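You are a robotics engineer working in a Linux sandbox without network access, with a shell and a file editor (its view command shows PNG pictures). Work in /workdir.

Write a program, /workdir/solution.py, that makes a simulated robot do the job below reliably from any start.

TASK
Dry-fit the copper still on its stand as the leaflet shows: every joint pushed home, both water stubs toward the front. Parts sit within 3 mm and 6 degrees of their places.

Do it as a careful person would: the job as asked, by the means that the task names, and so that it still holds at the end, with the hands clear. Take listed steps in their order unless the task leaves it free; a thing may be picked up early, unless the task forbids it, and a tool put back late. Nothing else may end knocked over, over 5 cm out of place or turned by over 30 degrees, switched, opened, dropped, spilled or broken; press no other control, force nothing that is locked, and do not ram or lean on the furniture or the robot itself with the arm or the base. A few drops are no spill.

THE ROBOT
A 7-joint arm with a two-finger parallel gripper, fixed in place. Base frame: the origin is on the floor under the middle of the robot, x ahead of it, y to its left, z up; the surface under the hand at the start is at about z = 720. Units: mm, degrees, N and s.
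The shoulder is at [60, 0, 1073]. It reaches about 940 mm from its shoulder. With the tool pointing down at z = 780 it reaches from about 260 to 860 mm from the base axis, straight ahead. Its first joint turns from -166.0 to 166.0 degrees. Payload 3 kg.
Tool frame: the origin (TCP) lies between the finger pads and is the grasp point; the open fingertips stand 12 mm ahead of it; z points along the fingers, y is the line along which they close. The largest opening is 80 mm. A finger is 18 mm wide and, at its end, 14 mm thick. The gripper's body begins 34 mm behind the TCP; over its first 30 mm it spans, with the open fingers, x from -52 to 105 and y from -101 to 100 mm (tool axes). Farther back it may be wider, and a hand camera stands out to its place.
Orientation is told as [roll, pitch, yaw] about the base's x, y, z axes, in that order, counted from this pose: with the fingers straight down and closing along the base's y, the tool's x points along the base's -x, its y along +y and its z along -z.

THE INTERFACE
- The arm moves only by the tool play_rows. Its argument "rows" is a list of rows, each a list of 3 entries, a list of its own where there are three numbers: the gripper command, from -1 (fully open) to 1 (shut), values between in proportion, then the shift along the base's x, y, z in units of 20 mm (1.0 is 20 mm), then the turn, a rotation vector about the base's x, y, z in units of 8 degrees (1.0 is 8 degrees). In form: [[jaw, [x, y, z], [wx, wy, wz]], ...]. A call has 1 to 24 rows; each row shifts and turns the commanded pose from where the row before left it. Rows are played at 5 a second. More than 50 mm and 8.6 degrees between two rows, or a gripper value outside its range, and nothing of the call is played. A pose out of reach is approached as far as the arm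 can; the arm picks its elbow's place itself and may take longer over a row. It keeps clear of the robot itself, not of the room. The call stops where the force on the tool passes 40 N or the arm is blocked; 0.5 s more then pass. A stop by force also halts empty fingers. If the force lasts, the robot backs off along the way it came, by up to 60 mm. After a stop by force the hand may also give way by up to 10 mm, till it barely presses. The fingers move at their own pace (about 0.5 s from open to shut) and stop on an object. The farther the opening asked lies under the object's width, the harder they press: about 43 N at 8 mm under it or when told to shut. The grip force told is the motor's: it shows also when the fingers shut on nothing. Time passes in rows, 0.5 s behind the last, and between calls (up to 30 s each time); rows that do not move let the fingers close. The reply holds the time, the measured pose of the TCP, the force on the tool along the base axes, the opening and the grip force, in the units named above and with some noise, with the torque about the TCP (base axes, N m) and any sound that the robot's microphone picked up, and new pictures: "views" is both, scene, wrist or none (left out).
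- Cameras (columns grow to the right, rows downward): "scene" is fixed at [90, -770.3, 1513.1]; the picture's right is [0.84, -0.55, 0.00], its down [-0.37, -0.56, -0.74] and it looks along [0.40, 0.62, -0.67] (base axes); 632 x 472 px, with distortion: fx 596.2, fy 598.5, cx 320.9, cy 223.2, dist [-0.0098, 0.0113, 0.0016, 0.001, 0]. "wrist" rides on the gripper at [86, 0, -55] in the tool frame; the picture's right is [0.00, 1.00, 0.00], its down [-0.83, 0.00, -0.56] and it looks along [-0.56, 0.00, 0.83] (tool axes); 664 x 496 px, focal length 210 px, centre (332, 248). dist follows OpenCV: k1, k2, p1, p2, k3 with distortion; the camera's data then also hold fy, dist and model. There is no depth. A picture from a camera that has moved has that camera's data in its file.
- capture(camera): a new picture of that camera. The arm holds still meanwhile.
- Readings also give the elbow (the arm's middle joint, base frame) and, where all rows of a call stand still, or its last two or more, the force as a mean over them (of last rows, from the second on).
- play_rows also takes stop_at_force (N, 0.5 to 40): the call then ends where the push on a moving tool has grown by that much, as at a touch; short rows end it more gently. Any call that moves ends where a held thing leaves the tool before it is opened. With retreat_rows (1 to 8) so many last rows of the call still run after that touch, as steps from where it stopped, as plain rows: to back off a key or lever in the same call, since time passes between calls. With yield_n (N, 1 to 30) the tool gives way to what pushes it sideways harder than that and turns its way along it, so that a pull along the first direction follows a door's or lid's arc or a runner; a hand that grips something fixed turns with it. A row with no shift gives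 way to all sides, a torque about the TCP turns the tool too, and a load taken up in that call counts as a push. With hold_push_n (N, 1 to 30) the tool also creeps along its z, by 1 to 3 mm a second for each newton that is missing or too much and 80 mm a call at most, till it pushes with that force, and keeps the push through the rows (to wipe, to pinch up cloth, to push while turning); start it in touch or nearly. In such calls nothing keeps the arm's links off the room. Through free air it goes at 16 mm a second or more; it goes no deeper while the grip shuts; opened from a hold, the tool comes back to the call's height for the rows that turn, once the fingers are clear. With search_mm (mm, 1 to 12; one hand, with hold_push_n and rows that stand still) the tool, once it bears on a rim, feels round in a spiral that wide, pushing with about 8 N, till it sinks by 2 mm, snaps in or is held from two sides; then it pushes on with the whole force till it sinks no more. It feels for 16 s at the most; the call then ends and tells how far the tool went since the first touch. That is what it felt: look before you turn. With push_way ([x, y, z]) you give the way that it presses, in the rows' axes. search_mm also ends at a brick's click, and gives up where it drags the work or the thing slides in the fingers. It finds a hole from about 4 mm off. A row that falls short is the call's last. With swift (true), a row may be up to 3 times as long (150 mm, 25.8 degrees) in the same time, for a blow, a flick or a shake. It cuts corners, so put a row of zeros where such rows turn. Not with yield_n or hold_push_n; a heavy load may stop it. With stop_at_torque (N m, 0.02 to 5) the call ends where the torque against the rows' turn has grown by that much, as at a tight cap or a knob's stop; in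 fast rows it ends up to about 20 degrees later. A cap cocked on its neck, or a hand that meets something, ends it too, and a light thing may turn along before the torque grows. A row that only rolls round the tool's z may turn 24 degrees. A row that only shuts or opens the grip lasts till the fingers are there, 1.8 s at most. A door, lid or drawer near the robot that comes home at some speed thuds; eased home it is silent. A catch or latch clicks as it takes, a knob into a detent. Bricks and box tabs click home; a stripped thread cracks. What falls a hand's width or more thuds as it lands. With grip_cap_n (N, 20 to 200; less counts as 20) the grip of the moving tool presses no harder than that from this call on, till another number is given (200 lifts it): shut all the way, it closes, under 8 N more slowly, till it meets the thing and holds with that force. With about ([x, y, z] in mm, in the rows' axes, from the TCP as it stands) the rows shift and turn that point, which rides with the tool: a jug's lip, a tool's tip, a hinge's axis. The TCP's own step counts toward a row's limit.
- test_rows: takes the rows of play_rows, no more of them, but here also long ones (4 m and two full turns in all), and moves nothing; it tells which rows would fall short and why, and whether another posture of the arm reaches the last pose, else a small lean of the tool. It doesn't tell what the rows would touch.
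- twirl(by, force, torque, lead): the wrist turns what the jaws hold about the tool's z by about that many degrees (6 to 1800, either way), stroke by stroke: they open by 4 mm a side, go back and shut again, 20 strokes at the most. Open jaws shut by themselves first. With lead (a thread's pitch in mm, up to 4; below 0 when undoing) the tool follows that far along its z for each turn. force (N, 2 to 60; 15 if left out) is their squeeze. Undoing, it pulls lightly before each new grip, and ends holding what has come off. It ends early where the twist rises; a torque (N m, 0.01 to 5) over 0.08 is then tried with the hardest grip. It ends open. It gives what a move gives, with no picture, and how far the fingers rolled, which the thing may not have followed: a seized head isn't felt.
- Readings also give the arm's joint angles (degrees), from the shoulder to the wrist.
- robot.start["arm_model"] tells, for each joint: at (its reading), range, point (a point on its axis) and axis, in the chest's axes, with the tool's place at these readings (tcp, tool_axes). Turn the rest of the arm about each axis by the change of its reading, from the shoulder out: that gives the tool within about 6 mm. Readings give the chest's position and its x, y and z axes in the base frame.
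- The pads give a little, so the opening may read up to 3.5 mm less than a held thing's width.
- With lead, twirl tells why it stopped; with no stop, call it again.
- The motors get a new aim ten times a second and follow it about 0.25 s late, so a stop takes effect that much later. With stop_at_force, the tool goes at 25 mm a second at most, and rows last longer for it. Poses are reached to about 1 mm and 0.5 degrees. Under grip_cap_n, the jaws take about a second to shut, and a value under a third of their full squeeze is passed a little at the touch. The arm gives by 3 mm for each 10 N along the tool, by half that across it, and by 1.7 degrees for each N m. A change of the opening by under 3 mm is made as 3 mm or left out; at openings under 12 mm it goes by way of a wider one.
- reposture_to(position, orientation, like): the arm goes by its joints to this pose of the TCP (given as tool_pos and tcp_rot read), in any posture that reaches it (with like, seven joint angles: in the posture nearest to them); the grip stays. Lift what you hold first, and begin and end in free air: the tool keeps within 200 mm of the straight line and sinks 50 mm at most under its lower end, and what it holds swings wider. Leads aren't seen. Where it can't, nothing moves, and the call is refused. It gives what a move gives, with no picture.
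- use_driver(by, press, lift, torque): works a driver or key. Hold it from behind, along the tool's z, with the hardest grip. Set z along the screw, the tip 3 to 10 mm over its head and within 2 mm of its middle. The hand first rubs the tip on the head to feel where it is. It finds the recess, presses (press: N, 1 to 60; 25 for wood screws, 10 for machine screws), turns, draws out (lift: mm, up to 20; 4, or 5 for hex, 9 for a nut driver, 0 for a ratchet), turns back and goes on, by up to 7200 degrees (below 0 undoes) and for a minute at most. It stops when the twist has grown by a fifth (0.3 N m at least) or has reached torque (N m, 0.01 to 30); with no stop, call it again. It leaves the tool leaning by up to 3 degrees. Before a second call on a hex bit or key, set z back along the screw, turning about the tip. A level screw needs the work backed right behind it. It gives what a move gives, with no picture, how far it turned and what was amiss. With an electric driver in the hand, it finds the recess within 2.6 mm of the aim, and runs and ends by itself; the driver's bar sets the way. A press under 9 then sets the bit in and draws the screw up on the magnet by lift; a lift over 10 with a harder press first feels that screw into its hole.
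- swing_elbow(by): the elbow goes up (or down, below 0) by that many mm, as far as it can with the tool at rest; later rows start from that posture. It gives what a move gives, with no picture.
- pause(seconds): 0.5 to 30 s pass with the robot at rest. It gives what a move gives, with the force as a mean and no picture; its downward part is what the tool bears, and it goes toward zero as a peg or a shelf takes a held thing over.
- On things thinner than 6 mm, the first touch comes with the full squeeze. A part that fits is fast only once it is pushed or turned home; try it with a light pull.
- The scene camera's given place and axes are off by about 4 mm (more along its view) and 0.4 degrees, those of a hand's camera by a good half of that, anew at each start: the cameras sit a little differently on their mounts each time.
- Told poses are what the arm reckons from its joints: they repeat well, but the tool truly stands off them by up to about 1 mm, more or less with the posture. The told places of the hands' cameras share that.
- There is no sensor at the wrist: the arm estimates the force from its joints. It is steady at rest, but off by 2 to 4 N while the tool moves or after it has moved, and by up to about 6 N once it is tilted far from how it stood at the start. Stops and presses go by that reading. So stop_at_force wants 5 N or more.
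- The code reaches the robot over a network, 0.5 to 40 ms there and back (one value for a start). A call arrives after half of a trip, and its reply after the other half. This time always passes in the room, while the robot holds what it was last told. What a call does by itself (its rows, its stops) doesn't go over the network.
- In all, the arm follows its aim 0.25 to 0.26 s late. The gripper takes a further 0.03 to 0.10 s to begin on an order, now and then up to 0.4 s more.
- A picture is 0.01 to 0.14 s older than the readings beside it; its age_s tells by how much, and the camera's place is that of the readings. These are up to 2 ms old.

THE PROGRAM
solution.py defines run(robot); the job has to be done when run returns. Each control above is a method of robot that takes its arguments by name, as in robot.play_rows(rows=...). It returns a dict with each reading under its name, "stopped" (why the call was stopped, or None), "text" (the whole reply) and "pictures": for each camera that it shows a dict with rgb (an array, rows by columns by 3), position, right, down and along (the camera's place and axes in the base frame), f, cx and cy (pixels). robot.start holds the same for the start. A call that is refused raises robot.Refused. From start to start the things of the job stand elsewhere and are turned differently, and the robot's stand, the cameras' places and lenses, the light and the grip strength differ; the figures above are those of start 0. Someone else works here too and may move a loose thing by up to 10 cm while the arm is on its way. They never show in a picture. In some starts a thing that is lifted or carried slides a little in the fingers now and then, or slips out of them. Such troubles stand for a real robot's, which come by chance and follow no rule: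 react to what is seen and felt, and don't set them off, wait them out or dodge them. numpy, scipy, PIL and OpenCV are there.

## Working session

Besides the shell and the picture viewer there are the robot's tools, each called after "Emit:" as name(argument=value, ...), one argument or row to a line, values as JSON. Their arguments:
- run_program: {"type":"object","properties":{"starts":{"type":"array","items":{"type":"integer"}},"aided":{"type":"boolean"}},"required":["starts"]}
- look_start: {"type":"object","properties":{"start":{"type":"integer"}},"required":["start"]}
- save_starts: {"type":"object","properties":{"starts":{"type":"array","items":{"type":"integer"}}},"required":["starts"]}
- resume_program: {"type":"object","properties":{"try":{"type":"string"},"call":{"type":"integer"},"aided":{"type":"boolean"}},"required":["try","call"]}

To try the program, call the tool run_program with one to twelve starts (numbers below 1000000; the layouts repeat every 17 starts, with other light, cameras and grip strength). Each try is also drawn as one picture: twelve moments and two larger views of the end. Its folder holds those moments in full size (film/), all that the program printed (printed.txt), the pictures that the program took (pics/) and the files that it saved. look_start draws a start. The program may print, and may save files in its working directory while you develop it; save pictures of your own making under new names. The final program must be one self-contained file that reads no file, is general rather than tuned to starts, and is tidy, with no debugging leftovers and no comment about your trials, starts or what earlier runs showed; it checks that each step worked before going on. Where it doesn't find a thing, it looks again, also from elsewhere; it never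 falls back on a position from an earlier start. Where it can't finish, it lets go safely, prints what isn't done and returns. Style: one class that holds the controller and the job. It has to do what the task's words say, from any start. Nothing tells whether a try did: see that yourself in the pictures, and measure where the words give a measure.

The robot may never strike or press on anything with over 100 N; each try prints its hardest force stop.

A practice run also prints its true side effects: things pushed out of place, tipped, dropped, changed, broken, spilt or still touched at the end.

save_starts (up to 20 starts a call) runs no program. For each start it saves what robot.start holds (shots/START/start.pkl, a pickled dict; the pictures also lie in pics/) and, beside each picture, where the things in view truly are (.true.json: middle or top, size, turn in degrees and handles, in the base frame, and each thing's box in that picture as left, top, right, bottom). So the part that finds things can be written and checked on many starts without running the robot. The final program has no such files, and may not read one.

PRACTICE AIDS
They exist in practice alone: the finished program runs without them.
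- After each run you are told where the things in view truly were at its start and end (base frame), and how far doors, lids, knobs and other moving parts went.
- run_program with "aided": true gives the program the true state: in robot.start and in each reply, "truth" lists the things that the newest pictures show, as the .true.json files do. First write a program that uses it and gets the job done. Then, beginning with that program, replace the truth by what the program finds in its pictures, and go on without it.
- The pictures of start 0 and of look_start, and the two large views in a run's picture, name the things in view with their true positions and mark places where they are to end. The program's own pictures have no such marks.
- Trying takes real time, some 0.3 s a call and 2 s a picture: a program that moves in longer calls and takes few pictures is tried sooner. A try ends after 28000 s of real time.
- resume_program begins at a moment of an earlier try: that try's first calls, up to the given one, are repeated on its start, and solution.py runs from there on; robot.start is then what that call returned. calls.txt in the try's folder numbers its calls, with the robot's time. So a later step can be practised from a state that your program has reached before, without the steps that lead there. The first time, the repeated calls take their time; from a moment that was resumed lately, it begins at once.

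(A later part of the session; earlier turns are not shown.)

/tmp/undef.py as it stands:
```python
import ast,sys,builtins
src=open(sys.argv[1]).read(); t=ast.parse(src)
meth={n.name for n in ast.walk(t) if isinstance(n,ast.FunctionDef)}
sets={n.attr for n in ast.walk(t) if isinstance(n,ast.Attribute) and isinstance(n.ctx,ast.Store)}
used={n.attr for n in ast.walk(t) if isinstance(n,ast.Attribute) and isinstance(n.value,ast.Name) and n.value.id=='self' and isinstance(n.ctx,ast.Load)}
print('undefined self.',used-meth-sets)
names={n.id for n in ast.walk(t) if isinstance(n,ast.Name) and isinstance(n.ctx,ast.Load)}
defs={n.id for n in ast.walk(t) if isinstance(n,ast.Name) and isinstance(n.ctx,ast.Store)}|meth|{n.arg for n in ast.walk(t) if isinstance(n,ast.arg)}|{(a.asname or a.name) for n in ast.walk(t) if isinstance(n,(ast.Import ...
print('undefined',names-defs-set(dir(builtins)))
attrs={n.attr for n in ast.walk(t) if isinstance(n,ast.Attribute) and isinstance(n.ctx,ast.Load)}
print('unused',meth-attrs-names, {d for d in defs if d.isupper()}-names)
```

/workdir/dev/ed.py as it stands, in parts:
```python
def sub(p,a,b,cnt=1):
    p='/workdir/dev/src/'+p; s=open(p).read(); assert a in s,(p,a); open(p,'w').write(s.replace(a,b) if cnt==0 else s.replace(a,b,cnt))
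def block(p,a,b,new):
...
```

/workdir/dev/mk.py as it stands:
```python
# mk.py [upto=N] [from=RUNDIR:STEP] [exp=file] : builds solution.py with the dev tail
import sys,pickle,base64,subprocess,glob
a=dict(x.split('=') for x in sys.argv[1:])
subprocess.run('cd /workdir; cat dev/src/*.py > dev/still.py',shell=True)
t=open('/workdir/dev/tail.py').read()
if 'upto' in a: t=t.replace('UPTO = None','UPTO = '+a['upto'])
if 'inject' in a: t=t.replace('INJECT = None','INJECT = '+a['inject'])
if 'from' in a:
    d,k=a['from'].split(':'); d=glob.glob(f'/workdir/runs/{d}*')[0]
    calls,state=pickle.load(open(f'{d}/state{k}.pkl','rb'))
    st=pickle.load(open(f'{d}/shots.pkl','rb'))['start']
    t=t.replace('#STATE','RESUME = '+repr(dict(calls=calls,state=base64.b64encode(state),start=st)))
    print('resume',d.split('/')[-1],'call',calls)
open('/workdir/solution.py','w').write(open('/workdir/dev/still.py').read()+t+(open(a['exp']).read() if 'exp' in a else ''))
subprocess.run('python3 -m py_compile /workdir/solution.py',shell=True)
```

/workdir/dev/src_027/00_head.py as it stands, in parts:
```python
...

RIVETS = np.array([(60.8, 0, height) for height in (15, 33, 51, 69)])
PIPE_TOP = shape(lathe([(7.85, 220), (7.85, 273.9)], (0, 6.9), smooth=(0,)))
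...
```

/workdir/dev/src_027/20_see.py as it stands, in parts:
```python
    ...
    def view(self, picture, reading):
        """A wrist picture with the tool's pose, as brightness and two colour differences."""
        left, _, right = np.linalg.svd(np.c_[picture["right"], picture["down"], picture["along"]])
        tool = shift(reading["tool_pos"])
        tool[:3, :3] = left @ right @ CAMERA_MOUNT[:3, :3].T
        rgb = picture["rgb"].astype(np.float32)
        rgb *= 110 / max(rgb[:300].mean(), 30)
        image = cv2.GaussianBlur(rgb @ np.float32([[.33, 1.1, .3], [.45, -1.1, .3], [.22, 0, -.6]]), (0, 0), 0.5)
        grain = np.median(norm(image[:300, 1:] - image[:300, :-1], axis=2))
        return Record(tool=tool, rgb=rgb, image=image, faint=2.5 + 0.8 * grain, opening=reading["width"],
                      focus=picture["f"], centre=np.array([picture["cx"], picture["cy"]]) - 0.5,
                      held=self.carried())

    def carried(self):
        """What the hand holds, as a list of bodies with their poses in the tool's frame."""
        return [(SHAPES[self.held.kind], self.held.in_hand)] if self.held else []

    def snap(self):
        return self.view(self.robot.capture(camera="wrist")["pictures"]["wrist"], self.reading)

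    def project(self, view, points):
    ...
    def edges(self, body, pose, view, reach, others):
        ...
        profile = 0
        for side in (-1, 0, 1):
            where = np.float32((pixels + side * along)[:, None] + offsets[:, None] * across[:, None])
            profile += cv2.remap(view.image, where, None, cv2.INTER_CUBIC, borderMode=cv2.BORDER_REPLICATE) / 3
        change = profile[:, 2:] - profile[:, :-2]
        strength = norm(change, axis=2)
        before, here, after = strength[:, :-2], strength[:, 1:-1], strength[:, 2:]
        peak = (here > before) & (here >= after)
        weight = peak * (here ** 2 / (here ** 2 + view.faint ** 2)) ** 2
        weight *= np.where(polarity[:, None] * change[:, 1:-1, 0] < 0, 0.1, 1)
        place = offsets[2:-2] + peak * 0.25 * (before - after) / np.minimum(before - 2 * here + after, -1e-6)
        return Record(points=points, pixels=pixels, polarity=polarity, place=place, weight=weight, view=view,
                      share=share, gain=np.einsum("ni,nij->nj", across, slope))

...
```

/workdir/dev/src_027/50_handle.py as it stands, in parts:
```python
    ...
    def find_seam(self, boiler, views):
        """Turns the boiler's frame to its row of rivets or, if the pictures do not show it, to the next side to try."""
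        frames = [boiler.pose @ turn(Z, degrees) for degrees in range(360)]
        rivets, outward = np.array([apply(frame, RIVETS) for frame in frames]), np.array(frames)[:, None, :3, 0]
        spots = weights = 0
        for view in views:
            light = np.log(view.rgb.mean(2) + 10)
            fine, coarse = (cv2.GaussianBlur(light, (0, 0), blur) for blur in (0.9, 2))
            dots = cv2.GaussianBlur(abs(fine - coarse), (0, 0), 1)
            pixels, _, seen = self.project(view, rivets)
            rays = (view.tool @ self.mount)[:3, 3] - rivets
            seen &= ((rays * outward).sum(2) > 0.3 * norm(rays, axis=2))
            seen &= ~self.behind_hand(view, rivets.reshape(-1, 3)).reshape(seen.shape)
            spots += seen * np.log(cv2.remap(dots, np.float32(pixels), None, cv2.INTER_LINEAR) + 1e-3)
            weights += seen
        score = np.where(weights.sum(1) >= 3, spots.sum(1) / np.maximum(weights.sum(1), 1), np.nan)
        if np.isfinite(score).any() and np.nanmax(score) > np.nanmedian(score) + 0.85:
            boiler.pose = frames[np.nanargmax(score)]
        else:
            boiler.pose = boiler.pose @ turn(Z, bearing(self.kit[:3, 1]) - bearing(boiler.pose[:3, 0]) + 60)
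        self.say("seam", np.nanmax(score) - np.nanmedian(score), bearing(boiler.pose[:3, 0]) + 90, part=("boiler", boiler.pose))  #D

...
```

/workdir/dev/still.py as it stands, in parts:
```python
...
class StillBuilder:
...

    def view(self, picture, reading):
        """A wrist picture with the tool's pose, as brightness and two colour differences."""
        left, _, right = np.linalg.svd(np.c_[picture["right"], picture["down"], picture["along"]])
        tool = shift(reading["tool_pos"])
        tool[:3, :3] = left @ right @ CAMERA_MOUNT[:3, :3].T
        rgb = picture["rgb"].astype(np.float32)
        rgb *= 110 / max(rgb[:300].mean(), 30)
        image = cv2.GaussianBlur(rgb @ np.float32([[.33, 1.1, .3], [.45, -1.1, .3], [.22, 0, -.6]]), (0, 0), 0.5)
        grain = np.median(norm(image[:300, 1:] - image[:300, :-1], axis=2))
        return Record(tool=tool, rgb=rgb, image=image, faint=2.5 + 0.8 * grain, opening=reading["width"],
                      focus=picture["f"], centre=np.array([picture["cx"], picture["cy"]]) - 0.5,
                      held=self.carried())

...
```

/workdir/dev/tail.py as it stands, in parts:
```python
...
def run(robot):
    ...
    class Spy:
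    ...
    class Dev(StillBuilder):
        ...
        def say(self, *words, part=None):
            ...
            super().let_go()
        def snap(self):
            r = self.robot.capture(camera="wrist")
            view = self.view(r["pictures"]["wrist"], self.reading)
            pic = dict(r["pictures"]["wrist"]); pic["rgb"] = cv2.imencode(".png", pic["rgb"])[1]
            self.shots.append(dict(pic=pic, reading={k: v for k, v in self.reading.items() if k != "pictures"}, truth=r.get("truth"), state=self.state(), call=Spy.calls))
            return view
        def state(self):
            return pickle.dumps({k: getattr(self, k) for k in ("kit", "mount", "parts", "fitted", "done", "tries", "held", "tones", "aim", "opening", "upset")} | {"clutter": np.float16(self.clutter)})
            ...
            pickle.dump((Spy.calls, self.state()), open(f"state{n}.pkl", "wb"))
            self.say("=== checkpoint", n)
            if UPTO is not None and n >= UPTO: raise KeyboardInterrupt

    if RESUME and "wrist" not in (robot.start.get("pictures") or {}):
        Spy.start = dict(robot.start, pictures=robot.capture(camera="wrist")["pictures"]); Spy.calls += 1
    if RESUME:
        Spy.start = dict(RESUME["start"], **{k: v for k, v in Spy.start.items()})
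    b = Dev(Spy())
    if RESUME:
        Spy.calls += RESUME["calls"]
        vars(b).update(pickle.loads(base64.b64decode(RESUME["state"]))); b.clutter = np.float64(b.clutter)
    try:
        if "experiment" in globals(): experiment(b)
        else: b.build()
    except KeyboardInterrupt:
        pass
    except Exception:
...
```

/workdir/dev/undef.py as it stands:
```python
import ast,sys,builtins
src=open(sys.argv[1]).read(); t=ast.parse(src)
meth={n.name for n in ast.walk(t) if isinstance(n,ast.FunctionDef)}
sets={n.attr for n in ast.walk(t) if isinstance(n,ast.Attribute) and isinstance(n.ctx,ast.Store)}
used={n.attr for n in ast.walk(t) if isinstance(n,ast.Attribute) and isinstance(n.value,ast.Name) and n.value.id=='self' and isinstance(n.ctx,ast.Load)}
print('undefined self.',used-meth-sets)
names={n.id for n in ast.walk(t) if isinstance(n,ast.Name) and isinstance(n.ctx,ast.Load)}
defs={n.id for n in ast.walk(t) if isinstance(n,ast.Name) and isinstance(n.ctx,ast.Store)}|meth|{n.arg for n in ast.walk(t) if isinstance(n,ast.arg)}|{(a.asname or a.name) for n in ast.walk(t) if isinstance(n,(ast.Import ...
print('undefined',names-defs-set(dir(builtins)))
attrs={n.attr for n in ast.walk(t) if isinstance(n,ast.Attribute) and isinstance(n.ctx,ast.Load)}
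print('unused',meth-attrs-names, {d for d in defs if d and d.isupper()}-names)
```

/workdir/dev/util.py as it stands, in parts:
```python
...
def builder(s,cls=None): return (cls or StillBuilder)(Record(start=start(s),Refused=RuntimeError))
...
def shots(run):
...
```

```bash
cd /workdir; cat > /tmp/e1.py <<'E'
import sys; sys.path.insert(0,'/workdir/dev')
from ed import *
sub('00_head.py','RIVETS = np.array([(60.8, 0, height) for height in (15, 33, 51, 69)])','RIVETS = np.array([(60.2, 0, height) for height in (18, 35, 52, 69)])')
sub('50_handle.py','''            light = np.log(view.rgb.mean(2) + 10)
            fine, coarse = (cv2.GaussianBlur(light, (0, 0), blur) for blur in (0.9, 2))
            dots = cv2.GaussianBlur(abs(fine - coarse), (0, 0), 1)
''','''            fine, coarse = (cv2.GaussianBlur(view.rgb.mean(2), (0, 0), blur) for blur in (0.9, 2))
            dots = np.sqrt(cv2.GaussianBlur((fine - coarse) ** 2, (0, 0), 1.3))
''')
sub('50_handle.py','cv2.INTER_LINEAR) + 1e-3)\n            weights','cv2.INTER_LINEAR) + 0.05)\n            weights')
sub('50_handle.py','np.nanmedian(score) + 0.85','np.nanmedian(score) + 0.9')
sub('20_see.py','''        return Record(tool=tool, rgb=rgb, image=image, faint=2.5 + 0.8 * grain, opening=reading["width"],
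                      focus=picture["f"], centre=np.array([picture["cx"], picture["cy"]]) - 0.5,
                      held=self.carried())''','''        return Record(tool=tool, rgb=rgb, image=image, grain=grain, opening=reading["width"], held=self.carried(),
                      focus=picture["f"], centre=np.array([picture["cx"], picture["cy"]]) - 0.5)''')
sub('20_see.py','view.faint ** 2','(2.5 + 0.8 * view.grain) ** 2')
sub('20_see.py','''        return self.view(self.robot.capture(camera="wrist")["pictures"]["wrist"], self.reading)
''','''        """A wrist picture or, with a grainy camera, the mean of several."""
        count = int(np.clip((self.lens.grain / 1.15) ** 2, 1, 4))
        pictures = [self.robot.capture(camera="wrist")["pictures"]["wrist"] for _ in range(count)]
        return self.view(pictures[0] | dict(rgb=np.mean([picture["rgb"] for picture in pictures], 0)), self.reading)
''')
E
python3 /tmp/e1.py; grep -n "faint" dev/src/*; cat dev/src/30_kit.py dev/src/35_parts.py
```

```text
    # ---------------------------------------------------------------- finding the kit

    @staticmethod
    def top_view(picture, level, grid):
        """A picture laid out on the level plane, and where it is valid."""
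        local = (np.dstack([*grid, 0 * grid[0] + level]) - picture["position"]) @ np.c_[
            picture["right"], picture["down"], picture["along"]]
        flat = local[..., :2] / np.maximum(local[..., 2:], 1)
        square = np.minimum((flat ** 2).sum(2, keepdims=True), 4)
        k1, k2 = picture.get("dist", (0, 0))[:2]
        pixels = flat * (1 + k1 * square + k2 * square ** 2) * (picture["f"], picture.get("fy", picture["f"]))
        pixels += picture["cx"], picture["cy"]
        rows, columns = picture["rgb"].shape[:2]
        valid = (square[..., 0] < 4) & (local[..., 2] > 50) & ((pixels > 0) & (pixels < (columns, rows))).all(2)
        if "dist" not in picture:
            valid &= pixels[..., 1] < picture["cy"] + 55
        image = cv2.remap(cv2.blur(picture["rgb"], (3, 3)), np.float32(pixels), None, cv2.INTER_LINEAR)
        return np.float32(image) + 5, np.float32(valid)

    def spot_kit(self, pictures, level=732, cell=8):
        """The rough pose of the green board with its dark stand, within reach and facing the robot, and its score."""
        grid = np.meshgrid(np.arange(-900, 1300, cell), np.arange(-1200, 1200, cell))
        layers = np.zeros((3, *grid[0].shape), np.float32)
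        for picture in pictures:
            image, valid = self.top_view(picture, level, grid)
            redness = np.log(image[..., 0] / image[..., 1])
            light = np.log(image.sum(2) / max(picture["rgb"].sum(2).mean(), 1))
            layers += np.stack([np.clip(redness, -0.2, 0.3), np.clip(light, -1, 0.2), 0 * light + 1]) * valid
        offsets = np.dstack(np.meshgrid(*[np.arange(-64, 65) * cell] * 2))

        def mean_in(layer, local, box, inner, outer):
            distance = np.maximum(box[0][:2] - local, local - box[1][:2]).max(2)
            kernel = np.float32((distance > inner) & (distance < outer))
            total, count = (cv2.filter2D(layers[i], -1, kernel / kernel.sum(), borderType=cv2.BORDER_CONSTANT)
                            for i in (layer, 2))
            return total / (count + 0.1)

        rays = np.array(grid) - self.shoulder[:2, None, None]
        possible = (abs(norm(rays, axis=0) - 530) < 280) & (norm(np.dstack(grid) - self.false_lead[:2], axis=2) > 60)
        best = (-np.inf, None)
        for yaw in range(-180, 180, 4):
            local = offsets @ turn(Z, yaw)[:2, :2]
            green = mean_in(0, local, BOARD, 0, 35) - mean_in(0, local, BOARD, -45, 0)
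            dark = mean_in(1, local, PLATE, 0, 30) - mean_in(1, local, PLATE, -45, 0)
            score = green + 0.5 * np.clip(dark, -1, 0.8 * np.maximum(green, 0) + 0.15)
            score[~possible | (abs(wrap(yaw + 90 - bearing(rays))) > 75)] = -np.inf
            at = np.unravel_index(score.argmax(), score.shape)
            best = max(best, (score[at], shift((grid[0][at], grid[1][at], level)) @ turn(Z, yaw)), key=lambda b: b[0])
        return best[1], best[0]

    def find_kit(self, look_round):
        """Finds the board; looks round from high up where the first pictures do not show it well."""
        pictures = list(self.robot.start["pictures"].values())
        for way in (None, 0, 60, -60, 120, -120)[look_round:]:
            if way is not None:
                self.look_from([turn(Z, way) @ shift((430, 0, 1200)) @ FINGERS_DOWN], margin=0)
                pictures += [self.robot.capture(camera=name)["pictures"][name] for name in ("wrist", "scene")]
            kit, score = self.spot_kit(pictures)
            if score > 0.15:
                self.kit = kit
                return
        raise Setback("the kit board was not found")

    def overview(self, swing=0):
        """Pictures of the table from above the tallest part, along its front and back along its rear."""
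        spots = [(x, -90, 0) for x in (-450, -225, 0, 225, 450)] + [(x, 140, 0) for x in (400, 135, -135, -400)]
        side = -1 if apply(inv(self.kit), self.tool[:3, 3])[0] > 0 else 1
        return [self.look_from(self.viewpoints(spot, 410, bearing(self.kit[:3, 1]) + swing, 12, (14, 25)))
                for spot in apply(self.kit, np.multiply(spots, (side, 1, 1)))]

    def calibrate(self, views):
        """Fits the kit's pose and the camera's place on the hand together."""
        self.kit, quality = self.fit(STAND, self.kit, views, (30, 30, 10, 0.02, 0.02, 5), blurs=(8, *CLOSE_BLURS),
                                     calibrate=True)
        return quality

    # ---------------------------------------------------------------- finding the parts

    @staticmethod
    def support(spots):
        """The height of what carries a part at these places of the kit."""
        level = np.full(spots.shape[:-1], float(TABLE_LEVEL))
        for low, high in STAND.boxes[::-1]:
            level[((spots[..., :2] > low[:2]) & (spots[..., :2] < high[:2])).all(-1)] = high[2]
        return level

    def colour_maps(self, views):
        """For each view, how much its pixels look like copper, yellow cloth and paper, and which are usable."""
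        layers = []
        for view in views:
            logs = np.log(cv2.GaussianBlur(view.rgb, (0, 0), 0.8) + 6)
            camera = view.tool @ self.mount
            pixels = np.dstack(np.meshgrid(*map(np.arange, logs.shape[1::-1])))
            rays = np.dstack([(pixels - view.centre) / view.focus, np.ones(logs.shape[:2])])
            free = ~self.behind_hand(view, apply(camera, 300 * rays[::4, ::4]).reshape(-1, 3))
            free = cv2.resize(np.uint8(free.reshape(rays[::4, ::4].shape[:2])), logs.shape[1::-1])
            local = inv(self.kit) @ camera
            rays = rays @ local[:3, :3].T
            spots = local[:3, 3] - rays * local[2, 3] / np.minimum(rays[..., 2:], -0.05)
            ground = self.support(spots)
            near = (abs(spots[..., 0]) < 560) & (abs(spots[..., 1] + 35) < 200) & (free > 0)
            layers.append((logs[..., :2] - logs[..., 1:], ground, near, cv2.erode(free, np.ones((9, 9)))))
        for level in (TABLE_LEVEL, 0, PLATE[1][2]):
            if level not in self.tones:
                samples = [hue[near & (ground == level)] for hue, ground, near, _ in layers]
                self.tones[level] = np.median(np.vstack(samples), 0)
        maps, wood = [], self.tones[TABLE_LEVEL]
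        for view, (hue, ground, _, free) in zip(views, layers):
            usual = cv2.dilate(sum((ground == level) * tone[0] for level, tone in self.tones.items()), np.ones((5, 5)))
            cloth = np.clip((hue[..., 1] - hue[..., 0] - wood[1] + wood[0] - 0.3) / 0.15, 0, 1)
            paper = np.clip((wood[0] - hue[..., 0] - 0.08) / 0.08, 0, 1) * (ground == TABLE_LEVEL)
            on_ground, on_wood = (np.clip((hue[..., 0] - tone - 0.03) / 0.1, 0, 1) for tone in (usual, wood[0]))
            copper = np.max([on_wood, on_ground * (1 - 0.6 * self.peg_mask(view)),
                             self.glints(view, wood) * (ground == TABLE_LEVEL) * (cv2.blur(paper, (21, 21)) < 0.25)], 0)
            copper = cv2.morphologyEx(copper, cv2.MORPH_CLOSE, np.ones((3, 3))) * (1 - cloth)
            evidence = np.log(np.dstack([copper, cloth, paper]) + 0.15)
            maps.append(np.float32(np.dstack([evidence, np.ones(free.shape)]) * free[..., None]))
        return maps

    def peg_mask(self, view):
        """Where a picture may show the board's wooden pegs."""
        mask = np.zeros(view.rgb.shape[:2], np.uint8)
        for peg in PEGS:
            pixels, _, inside = self.project(view, apply(self.kit, peg))
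            if inside.any():
                cv2.fillConvexPoly(mask, cv2.convexHull(np.int32(pixels[inside].round())), 1)
        return cv2.dilate(mask, np.ones((3, 3)))

    @staticmethod
    def glints(view, wood):
        """How much each pixel shines out of reddish surroundings, as polished copper does on the wooden table."""
        around = np.log(cv2.medianBlur(np.uint8(view.rgb.clip(0, 255)), 15) + np.float32(6))
        shine = np.log(cv2.GaussianBlur(view.rgb[..., 2], (0, 0), 0.8) + 6) - around[..., 2]
        return np.clip((shine - 0.08) / 0.1, 0, 1) * (around[..., 0] - around[..., 1] > wood[0] - 0.05)

    def carve(self, views):
        """How surely each cell of the space over the table is copper, cloth or paper in all the views."""
        volume = np.zeros((*SPACE_CELLS[::-1], 4), np.float32)
        for view, colours in zip(views, self.colour_maps(views)):
            lens = np.array([(view.focus, 0, view.centre[0]), (0, view.focus, view.centre[1]), (0, 0, 1)])
            to_pixel = lens @ (inv(view.tool @ self.mount) @ self.kit @ shift(SPACE_CORNER))[:3] * (CELL, CELL, CELL, 1)
            for level, sheet in enumerate(volume):
                plane = np.c_[to_pixel[:, :2], to_pixel[:, 2:] @ (level, 1)]
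                sheet += cv2.warpPerspective(colours, plane, SPACE_CELLS[:2],
                                             flags=cv2.INTER_LINEAR | cv2.WARP_INVERSE_MAP)
        seen = volume[..., 3:]
        return ((np.exp(volume[..., :3] / np.maximum(seen, 1)) - 0.15) * (seen > 1.9)).transpose(3, 2, 1, 0)

    @staticmethod
    def likeness(copper, kind, pose, places):
        """How well a part fills the carved copper, and leaves the space round it empty, at these cells."""
        score = 0
        for points, weight in zip(TEMPLATES[kind], (1, -1)):
            points = apply(pose, points)
            points = points[(points[:, 2] > points[:, 2].min() + (weight < 0) * 8) & (points[:, 2] < 125)]
            offsets = np.int32(np.rint(points / CELL) @ copper.strides / copper.itemsize)
            at = np.ravel_multi_index(places.T, copper.shape)[:, None] + offsets
            score = score + weight * copper.take(at, mode="clip").mean(1)
        return score

    def candidates(self, copper, kind, count):
        """The likeliest poses of a kind of part."""
        solid = np.float32(copper[..., 2:].max(2) > 0.45)
        spots = np.argwhere(cv2.morphologyEx(cv2.dilate(solid, np.ones((2, 2))), cv2.MORPH_CLOSE, np.ones((13, 13))))
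        local = np.c_[spots * CELL + SPACE_CORNER[:2], np.zeros(len(spots))]
        level = self.support(local)
        found = []
        for pose in [turn(Z, yaw) @ rest for rest, yaws in RESTS[kind] for yaw in yaws]:
            turned, lean = apply(pose, SHAPES[kind].points), angle(pose[:3, 2], Z)
            pose = shift(-np.r_[turned.mean(0)[:2], turned[:, 2].min()]) @ pose
            local[:, 2] = TABLE_LEVEL if 1 < lean < 45 else level
            if kind == "stub" and lean > 45:
                local[norm(local[:, None, :2] - CRADLES[:, :2], axis=2).min(1) < 15, 2] = CRADLE_LEVEL
            layers = np.int32(np.rint((local[:, 2] - SPACE_CORNER[2]) / CELL))
            scores = self.likeness(copper, kind, pose, np.c_[spots, layers])
            for _ in range(4):
                best = scores.argmax()
                found.append((scores[best], local[best].copy(), pose))
                scores[norm(local[:, :2] - local[best, :2], axis=1) < 20] = -1
        chosen = []
        for score, place, pose in sorted(found, key=lambda entry: -entry[0]):
            rivals = [other for _, spot, other in chosen if norm(spot[:2] - place[:2]) < 20]
            distinct = all(norm(difference(pose, other)[1]) > 35 for other in rivals)
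            if distinct and len(rivals) < (4 if kind == "tee" else 2):
                chosen.append((score, place, pose))
            if len(chosen) == count:
                break
        return [(score, self.kit @ shift(place) @ pose) for score, place, pose in chosen]

    def scenery(self, without=None):
        """The bodies that may hide a part, with their poses."""
        return [(SOCKET, self.kit)] + [(SHAPES[part.kind], part.pose) for part in self.parts
                                       if part is not without and part is not self.held]

    def fit_resting(self, kind, pose, views, others, blurs=(2.2, 1.4, 0.9, 0.6)):
        """Fits a part that rests on the board, on the table or on both."""
        body = SHAPES[kind]
        middle = apply(pose, body.points.mean(0))
        others = [(other, at) for other, at in others if norm(apply(at, other.points.mean(0)) - middle) < 190]
        frame = shift(middle) @ turn(Z, bearing(pose[:3, 0 if kind == "swan neck" else 2]))
        spin = 25 if kind in KEYED else 0.001
        if kind == "swan neck":
            spread = (8, 8, 4, 0.2 if pose[2, 2] > 0.7 else 4, 8, spin)
        elif abs(pose[2, 2]) < 0.7:
            spread = (8, 8, 0.7, spin, 0.2, 25)
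        else:
            spread = (8, 8, 4, 8, 8, spin) if kind in ("boiler", "cone") else (8, 8, 0.7, 0.2, 0.2, spin)
        pose, quality = self.fit(body, pose, views, spread, frame, blurs, others)
        return self.steadied(kind, pose), quality

    def steadied(self, kind, pose):
        """A resting pose without the slight lean or sinking that a flat support or a cradle rules out."""
        local = apply(inv(self.kit) @ pose, SHAPES[kind].points)
        level = self.support(local)
        if kind == "swan neck" and not np.ptp(level):
            pose = shift(max(0, level[0] - local[:, 2].min()) * Z) @ pose
        middle = apply(pose, SHAPES[kind].points.mean(0))
        cradled = kind == "stub" and norm(apply(self.kit, CRADLES) - middle, axis=1).min() < 20
        for axis, limit in ((Z, 2.5), (self.kit[:3, 1], 15 * cradled), (-self.kit[:3, 1], 15 * cradled)):
            if angle(pose[:3, 2], axis) < limit:
                return aligning(pose[:3, 2], axis, middle) @ pose
        return pose

    def fit_leaning(self, kind, pose, views, others, to_beat):
        """Fits a part that may have come to lean on something, if that is clearly better than a given fit."""
        body, fits = SHAPES[kind], [to_beat]
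        middle = apply(pose, body.points.mean(0))
        others = [(other, at) for other, at in others if norm(apply(at, other.points.mean(0)) - middle) < 190]
        lean = np.degrees(np.arctan2(12, norm(apply(pose, body.points) - middle, axis=1).max()))
        for axis in (0 * X, X, -X, Y, -Y):
            start = turn(axis, lean, middle) @ pose
            start = shift((apply(pose, body.points)[:, 2].min() - apply(start, body.points)[:, 2].min()) * Z) @ start
            fitted, quality = self.fit(body, start, views, (8, 8, 8, 20, 20, 20), shift(middle),
                                       (4, 2.2, 1.4, 0.9, 0.6), others)
            local = apply(inv(self.kit) @ fitted, body.points)
            if -3 < (local[:, 2] - self.support(local)).min() < 17 and quality > to_beat[1] + 0.1:
                fits.append((self.steadied(kind, fitted), quality))
        return max(fits, key=lambda fit: fit[1])

    def best_turned(self, kind, pose, views, others, fit, within=45):
        """The best fit from a pose; a tee or a swan neck is also tried rolled about its tube, or rocked."""
        def evidence(result):
            seen = self.sightings(kind, result[0], views, others)
            return (result[1] - GONE) * sum(len(found.points) for found in seen)

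        first = fit(pose)
        if kind == "tee":
            rolls = [turn(Z, degrees) for degrees in range(-within, within + 1, 15) if degrees]
        elif kind == "swan neck" and pose[2, 2] < 0.7:
            rolls = [turn(X, degrees, about=27.1 * Z) for degrees in (-36, -24, -12, 12, 24, 36)]
        elif kind == "swan neck":
            rolls = [turn(Y, degrees, about=end) for degrees in (-4.6, 4.6) for end in SWAN_ENDS]
        else:
            return first
        best = max((fit(pose @ roll) for roll in rolls), key=evidence)
        return best if evidence(best) > 1.06 * max(evidence(first), 0) else first

    def sightings(self, kind, pose, views, others):
        """A part's outline in each of the pictures in which some of it can be seen."""
        return [found for view in views if (found := self.edges(SHAPES[kind], pose, view, 1, others))]

    def best_guess(self, copper, kind, views, fallen):
        """The likeliest part of this kind; a place that is hidden in most pictures counts for little."""
        def guess(likeness, pose, quality):
            exposure = sum(found.share for found in self.sightings(kind, pose, views, others))
            return Record(kind=kind, pose=pose, likeness=likeness, quality=quality, exposure=exposure,
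                          score=(likeness + 2 * quality) * min(1, exposure / 2),
                          placed=False, doubted=False, renewed=False, misses=0)

        def refined(part):
            pose, quality = part.pose, part.quality
            if kind in KEYED:
                pose, quality = self.best_turned(
                    kind, pose, views, others, lambda start: self.fit_resting(kind, start, views, others), 180)
            if fallen and quality < CLEAR:
                pose, quality = self.fit_leaning(kind, pose, views, others, (pose, quality))
            return guess(part.likeness, pose, quality)

        guesses, others = [], self.scenery()
        for likeness, start in self.candidates(copper, kind, 40):
            guesses.append(guess(likeness, *self.fit_resting(kind, start, views, others)))
            guesses.sort(key=lambda part: -part.score)
            if len(guesses) >= 6 and guesses[0].score > SURE + 0.2 * (len(guesses) < 14):
                break
        return max(map(refined, guesses[:3 if fallen else 1]), key=lambda part: part.score)

    def find_parts(self, views, kinds, fallen=False):
        """Looks for these parts among the copper that the known ones do not account for; returns its guesses."""
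        copper, cloth, paper = map(np.ascontiguousarray, self.carve(views))
        self.note_clutter(cloth, paper)

        def strike_out(part):
            cells = (apply(inv(self.kit) @ part.pose, SHAPES[part.kind].points) - SPACE_CORNER) / CELL
            patch = np.zeros(copper.shape[:2], np.uint8)
            cv2.fillConvexPoly(patch, cv2.convexHull(np.int32(cells[:, 1::-1].round())), 1)
            copper[cv2.dilate(patch, np.ones((5, 5))) > 0] = 0

        for part in self.parts:
            strike_out(part)
        copper[cv2.morphologyEx(np.uint8(paper[..., 0] > 0.5), cv2.MORPH_CLOSE, np.ones((15, 15))) > 0] = 0
        guesses = []
        for kind in sorted(kinds, key=SEARCH_ORDER.index):
            if (copper[..., 2:] > 0.45).any():
                guesses.append(self.best_guess(copper, kind, views, fallen))
                if guesses[-1].score > FOUND:
                    self.parts.append(guesses[-1])
                    strike_out(guesses[-1])
        return guesses

    def note_clutter(self, cloth, paper):
        """Keeps the cloth, and the leaflet that leans back from its foot, as obstacles."""
        foot = cv2.morphologyEx(np.uint8(paper[..., 0] > 0.5), cv2.MORPH_OPEN, np.ones((5, 5)))
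        foot[:, :int((BOARD[1][1] - SPACE_CORNER[1]) / CELL)] = 0
        foot[:, -25:] = 0
        edge = np.array([(x, row.argmax(), 0) for x, row in enumerate(foot) if row.any()][::3]).reshape(-1, 1, 3) * CELL
        sheet = edge + np.arange(0, 330, 10)[:, None] * (0, 0.5, 0.866)
        folds = np.argwhere(cloth[::2, ::2, :16:2] > 0.7) * 2 * CELL
        found = apply(self.kit, np.vstack([sheet.reshape(-1, 3), folds]) + SPACE_CORNER)
        self.clutter = np.vstack([self.clutter, found[cKDTree(self.clutter).query(found)[0] > 6]])
```

```bash
cd /workdir; python3 - <<'E'
s=open('dev/tail.py').read()
i=s.index("        def snap(self):"); j=s.index("        def state(self):")
s=s[:i]+'''        def view(self, picture, reading):
            self.last_picture = picture
            return super().view(picture, reading)
        def snap(self):
            view = super().snap()
            pic = dict(self.last_picture); pic["rgb"] = cv2.imencode(".png", np.uint8(np.round(pic["rgb"])))[1]
            self.shots.append(dict(pic=pic, reading={k: v for k, v in self.reading.items() if k != "pictures"}, truth=Spy.truth or None, state=self.state(), call=Spy.calls))
            return view
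'''+s[j:]
s=s.replace('''    b = Dev(Spy())
''','''    b = Dev(Spy()); b.say("grain", float(b.lens.grain))
''')
open('dev/tail.py','w').write(s)
E
python3 dev/mk.py; cat > /tmp/g2.py <<'E'
import sys,os; sys.path.insert(0,'/workdir/dev')
from util import *
g=np.array(sorted(builder(s).lens.grain for s in list(range(17))+list(range(1000,1040))))
print(g, np.bincount(np.clip((g/1.15)**2,1,4).astype(int)))
E
python3 /tmp/g2.py; ls runs/027_start171/ runs/027_start171/pics | head -20; du -sh runs; df -h /workdir | tail -1
```

```text
[0.81 0.97 0.97 1.   1.   1.01 1.02 1.07 1.07 1.08 1.09 1.1  1.1  1.12 1.13 1.17 1.23 1.25 1.27 1.28 1.28 1.29 1.33 1.33 1.34 1.35 1.35 1.36 1.4  1.42 1.42 1.43 1.45 1.47 1.5  1.57 1.57 1.64 1.65
 1.7  1.7  1.73 1.74 1.76 1.81 1.84 1.9  1.91 2.04 2.05 2.09 2.17 2.19 2.2  2.25 2.3  2.42] [ 0 37 11  7  2]
runs/027_start171/:
calls.txt
film
film.png
log.txt
pics
printed.txt
shots.pkl
solution.py
state0.pkl
state1.pkl
state10.pkl
state11.pkl
state12.pkl
state13.pkl
state14.pkl
state15.pkl
state2.pkl
state3.pkl
state4.pkl
12G	runs
/dev/vda        252G   14G   68G  18% /
```

```bash
cd /workdir; cat dev/src/40_plan.py
```

```text
    # ---------------------------------------------------------------- planning grasps

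    @staticmethod
    def rolled_up(pose):
        """A round part's pose, turned about its axis so that its x axis points as far up as it can."""
        return pose @ turn(Z, bearing(pose[2])) if abs(pose[2, 2]) < 0.7 else pose

    @staticmethod
    def spins(kind, pose):
        """The turns about a part's axis at which a hold is tried."""
        start = round(bearing(pose[2])) if abs(pose[2, 2]) < 0.7 else 0
        return (0, 180) if kind == "swan neck" else range(start, start + 360, 15)

    @staticmethod
    def holds(kind, axes, makeshift=False):
        """The ways to hold a part whose axis has to point these ways in turn, with the least they cost."""
        places = enumerate(HOLDS[kind] + MAKESHIFT_HOLDS.get(kind, []) * makeshift)
        for (rank, (place, width)), roll, pitch, side in product(places, ROLLS.get(kind, [0]), TILTS, (-1, 1)):
            pose = place @ turn(X, roll) @ turn(Y, side * pitch)
            tilt = angle(pose[:3, 2], Z)
            leans = np.array([abs(angle(axis, Z) - tilt) for axis in axes])
            repeated = side > 0 and pitch % 180 == 0
            if repeated or (kind == "boiler" and pitch) or leans.max() >= (101 if kind in ROLLS else 95):
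                continue
            shorts = SHORTS.get(kind, (0, 4, 8)) if 27 < tilt < 153 else [0]
            for short, (slack, risk) in product(shorts, ((22, 0), (8, 5))):
                cost = 0.15 * rank + (rank >= len(HOLDS[kind])) + short / 10 + risk
                yield Record(cost=cost, least=cost + ((leans / 80) ** 2).sum(), width=width,
                             opening=min(80, width + slack), pose=pose @ FINGERS_DOWN @ shift(-short * Z))

    def crowding(self, poses, opening, cloud):
        """A cost for how close the hand comes to things at these poses; infinite where it would touch."""
        hand = fingers = 35
        for pose in poses:
            hand = min(hand, self.gap(pose, HAND_BOXES, cloud))
            fingers = min(fingers, self.gap(pose, self.finger_boxes(opening), cloud)) if hand > 5 else 0
            if fingers < 0.5:
                return np.inf
        return 4 * max(0, 1 - hand / 22) ** 2 + 2 * max(0, 1 - fingers / 6) ** 2 + 4 * (fingers < 1.5)

    def way(self, corners, hold, cloud):
        """A way of the hand through three poses, with the fingers shut at the second, and a first guess of its cost."""
        tool = corners[1]
        cost = self.crowding([tool], hold.opening, cloud) if tool[2, 2] < 0.2 else np.inf
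        if np.isfinite(cost):
            sweep = self.gap(tool, self.finger_boxes(hold.opening, hold.width), cloud)
            cost += max(0, 1 - sweep / 3) ** 2 + 3 * (sweep < 1) if sweep > 0 else np.inf
        handicap = (angle(tool[:3, 2], -Z) / 80) ** 2 + sum(norm(difference(tool, other)) < 25 for other in self.tried)
        return Record(cost=cost + handicap, handicap=handicap, corners=corners, opening=hold.opening, joints=None)

    def work_out(self, way, cloud):
        """Finds the best posture from which the arm follows a way, and the way's whole cost."""
        if way.joints is not None or not np.isfinite(way.cost):
            return
        path = self.line(*way.corners, spacing=25)
        crowding = max(way.cost, way.handicap + self.crowding(path, way.opening, cloud))
        way.cost = np.inf
        if np.isfinite(crowding) and all(map(self.in_reach, path)):
            for joints in self.postures(path[0]):
                passed = self.follow(joints, path)
                room = 0 if passed is None else self.arm_gap(passed, cloud).min()
                if room > 3:
                    cost = crowding + 0.4 * max(map(self.awkwardness, passed))
                    cost += 3 * max(0, 1 - room / 40) ** 2 + 4 * (room < 10)
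                    if cost < way.cost:
                        way.cost, way.joints = cost, joints

    def clears_part(self, kind, grip, hold):
        """Whether the hand can come in and shut on the part with its pads alone touching it."""
        own = PART_CLOUDS[kind]
        return (self.gap(grip, HAND_BOXES, own, False) > 4
                and self.gap(grip, self.finger_boxes(hold.width + 2), own, False) > 0
                and self.gap(grip @ shift(-20 * Z), self.finger_boxes(hold.opening), own, False) > 3)

    def ways_to_pick(self, kind, pose, hold, spins, cloud):
        ways = {}
        for spin in spins:
            grip = turn(Z, spin) @ hold.pose
            tool = pose @ grip
            way = self.way([tool @ shift(-HOVER * Z), tool, shift(LIFTS.get(kind, 35) * Z) @ tool], hold, cloud)
            if np.isfinite(way.cost) and self.clears_part(kind, grip, hold):
                ways[spin] = way
        return ways

    def ways_to_place(self, seat, hold, spins, cloud):
        tools = {spin: seat.pose @ turn(Z, spin) @ hold.pose for spin in spins}
        stand_off = shift(seat.out * (seat.gates[0] + 15))
        ways = {spin: self.way([stand_off @ tool, tool, tool @ shift(-HOVER * Z)], hold, cloud)
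                for spin, tool in tools.items()}
        return {spin: way for spin, way in ways.items() if np.isfinite(way.cost)}

    def best_pair(self, picks, places, surcharge, limit, cloud):
        """The cheapest pair of a way to pick and a way to place that costs less than the limit."""
        def cost(a, b):
            return picks[a].cost + places[b].cost + surcharge(b - a)

        best = None
        for least, a, b in sorted((cost(a, b), a, b) for a, b in product(picks, places)):
            if least + 0.8 >= limit:
                break
            for way in picks[a], places[b]:
                if cost(a, b) < limit:
                    self.work_out(way, cloud)
            if cost(a, b) < limit:
                best, limit = Record(cost=cost(a, b), pick=picks[a], place=places[b], spin=b - a), cost(a, b)
        return best

    def plan(self, part, seats, makeshift=False):
        """The cheapest way to take a part from where it is to one of some seats, or None."""
        cloud, best, limit = self.obstacles(without=[part]), None, 30 if makeshift else 14
        poses, axis = [part.pose], seats[0].pose[:3, 2]
        if part.kind in REVERSIBLE:
            poses.append(part.pose @ shift(SHAPES[part.kind].points[:, 2].max() * Z) @ UPSIDE_DOWN)
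            poses = [self.rolled_up(pose) for pose in poses if pose[2, 2] > -0.7]
        trials = [(hold, pose) for pose in poses for hold in self.holds(part.kind, (pose[:3, 2], axis), makeshift)]

        def surcharge(spin):
            return seats[0].keyed * (spin != 0) * (1.5 + abs(wrap(spin)) / 60)

        for hold, pose in sorted(trials, key=lambda trial: trial[0].least):
            if hold.least + 0.8 > limit:
                break
            spins = self.spins(part.kind, pose)
            picks = self.ways_to_pick(part.kind, pose, hold, spins, cloud)
            for seat in seats if picks else ():
                places = self.ways_to_place(seat, hold, spins, cloud)
                if pair := self.best_pair(picks, places, surcharge, limit - hold.cost, cloud):
                    best, limit = pair, pair.cost + hold.cost
                    best.cost, best.hold, best.pose, best.seat = limit, hold, pose, seat
                    break
        return best

    def plan_nudge(self, part, goal):
        """The cheapest way to grip a part where it is and turn or shift it a little, to the goal."""
        cloud, best, limit = self.obstacles(without=[part]), None, 12.0
        motion = goal @ inv(part.pose)
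        for hold in sorted(self.holds(part.kind, [part.pose[:3, 2]]), key=lambda hold: hold.least):
            if hold.least + 0.4 > limit:
                break
            for way in self.ways_to_pick(part.kind, part.pose, hold, self.spins(part.kind, part.pose), cloud).values():
                hover, tool, _ = way.corners
                way.corners = [hover, tool, motion @ tool, motion @ hover]
                if way.cost + hold.cost + 0.4 < limit:
                    self.work_out(way, cloud)
                    if way.cost + hold.cost < limit:
                        limit = way.cost + hold.cost
                        best = Record(cost=limit, hold=hold, pose=part.pose, pick=way)
        return best

    def plan_shove(self, part):
        """A way for the shut fingers to push a part out of a tight spot, or None."""
        cloud, whole, points = self.obstacles(without=[part]), self.obstacles(), self.surface(part)
        middle, shut, ways = points.mean(0), Record(width=0, opening=0), []
        for heading in range(0, 360, 20):
            frame = shift((*middle[:2], points[:, 2].min() + 15)) @ turn(Z, heading)
            ahead, local = frame[:3, 0], apply(inv(frame), points)
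            swept = points + np.arange(10, SHOVE + 1, 10)[:, None, None] * ahead
            end = apply(inv(self.kit), middle + SHOVE * ahead)
            if cloud.query(swept)[0].min() < 2 or self.headroom(swept).min() < -3 or not -190 < end[1] < 200:
                continue
            back = local[abs(local[:, 1]) < 15, 0].min(initial=0)
            for yaw, lean, far in product(range(0, 360, 30), (0, 25, 50, 70), (14, 24)):
                tool = frame @ shift((back - far) * X) @ turn(Z, yaw) @ turn(Y, lean) @ FINGERS_DOWN
                way = self.way([tool @ shift(-HOVER * Z), tool, shift((SHOVE + far - 10) * ahead) @ tool], shut, whole)
                way.handicap += 6 - min(cloud.query(middle + SHOVE * ahead + 60 * Z)[0], 150) / 25
                way.cost += way.handicap
                ways.append(way)
        for way in sorted(ways, key=lambda way: way.cost):
            self.work_out(way, cloud)
            if np.isfinite(way.cost):
                return way
        return None

    def free_seats(self, part, rest, above=0):
        """Places on the board where a part can be set down in a given way, the roomiest first."""
        cloud, points, seats = self.obstacles(without=[part]), SHAPES[part.kind].points[::5], []
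        turned = apply(rest, SHAPES[part.kind].points)
        rest = shift(-np.r_[turned.mean(0)[:2], turned[:, 2].min()]) @ rest
        yaws = range(0, 360, 45) if part.kind in KEYED or abs(rest[2, 2]) < 0.7 else [0]
        variety = np.random.default_rng(sum(self.tries.values()))
        for x, y, yaw in product(range(-375, 376, 50), range(-160, 101, 40), yaws):
            pose = shift((x, y, above)) @ turn(Z, yaw) @ rest
            if not self.support(apply(pose, points)).any():
                room = cloud.query(apply(self.kit @ pose, points), distance_upper_bound=80)[0].min(initial=80)
                distance = norm(apply(self.kit, (x, y, 0))[:2] - self.shoulder[:2])
                seat = Record(pose=self.kit @ pose, out=Z, gates=(25,), keyed=False)
                seats += [(abs(distance - 480) / 5 - room + variety.uniform(0, 15), seat)] * bool(room > 15)
        return [seat for _, seat in sorted(seats, key=lambda entry: entry[0])]
```

```bash
cd /workdir; python3 dev/undef.py solution.py; cp -r dev/src dev/src_028
```

```text
undefined self. {'shots'}
undefined {'experiment'}
unused {'run', '__getattr__', '__init__'} set()
```

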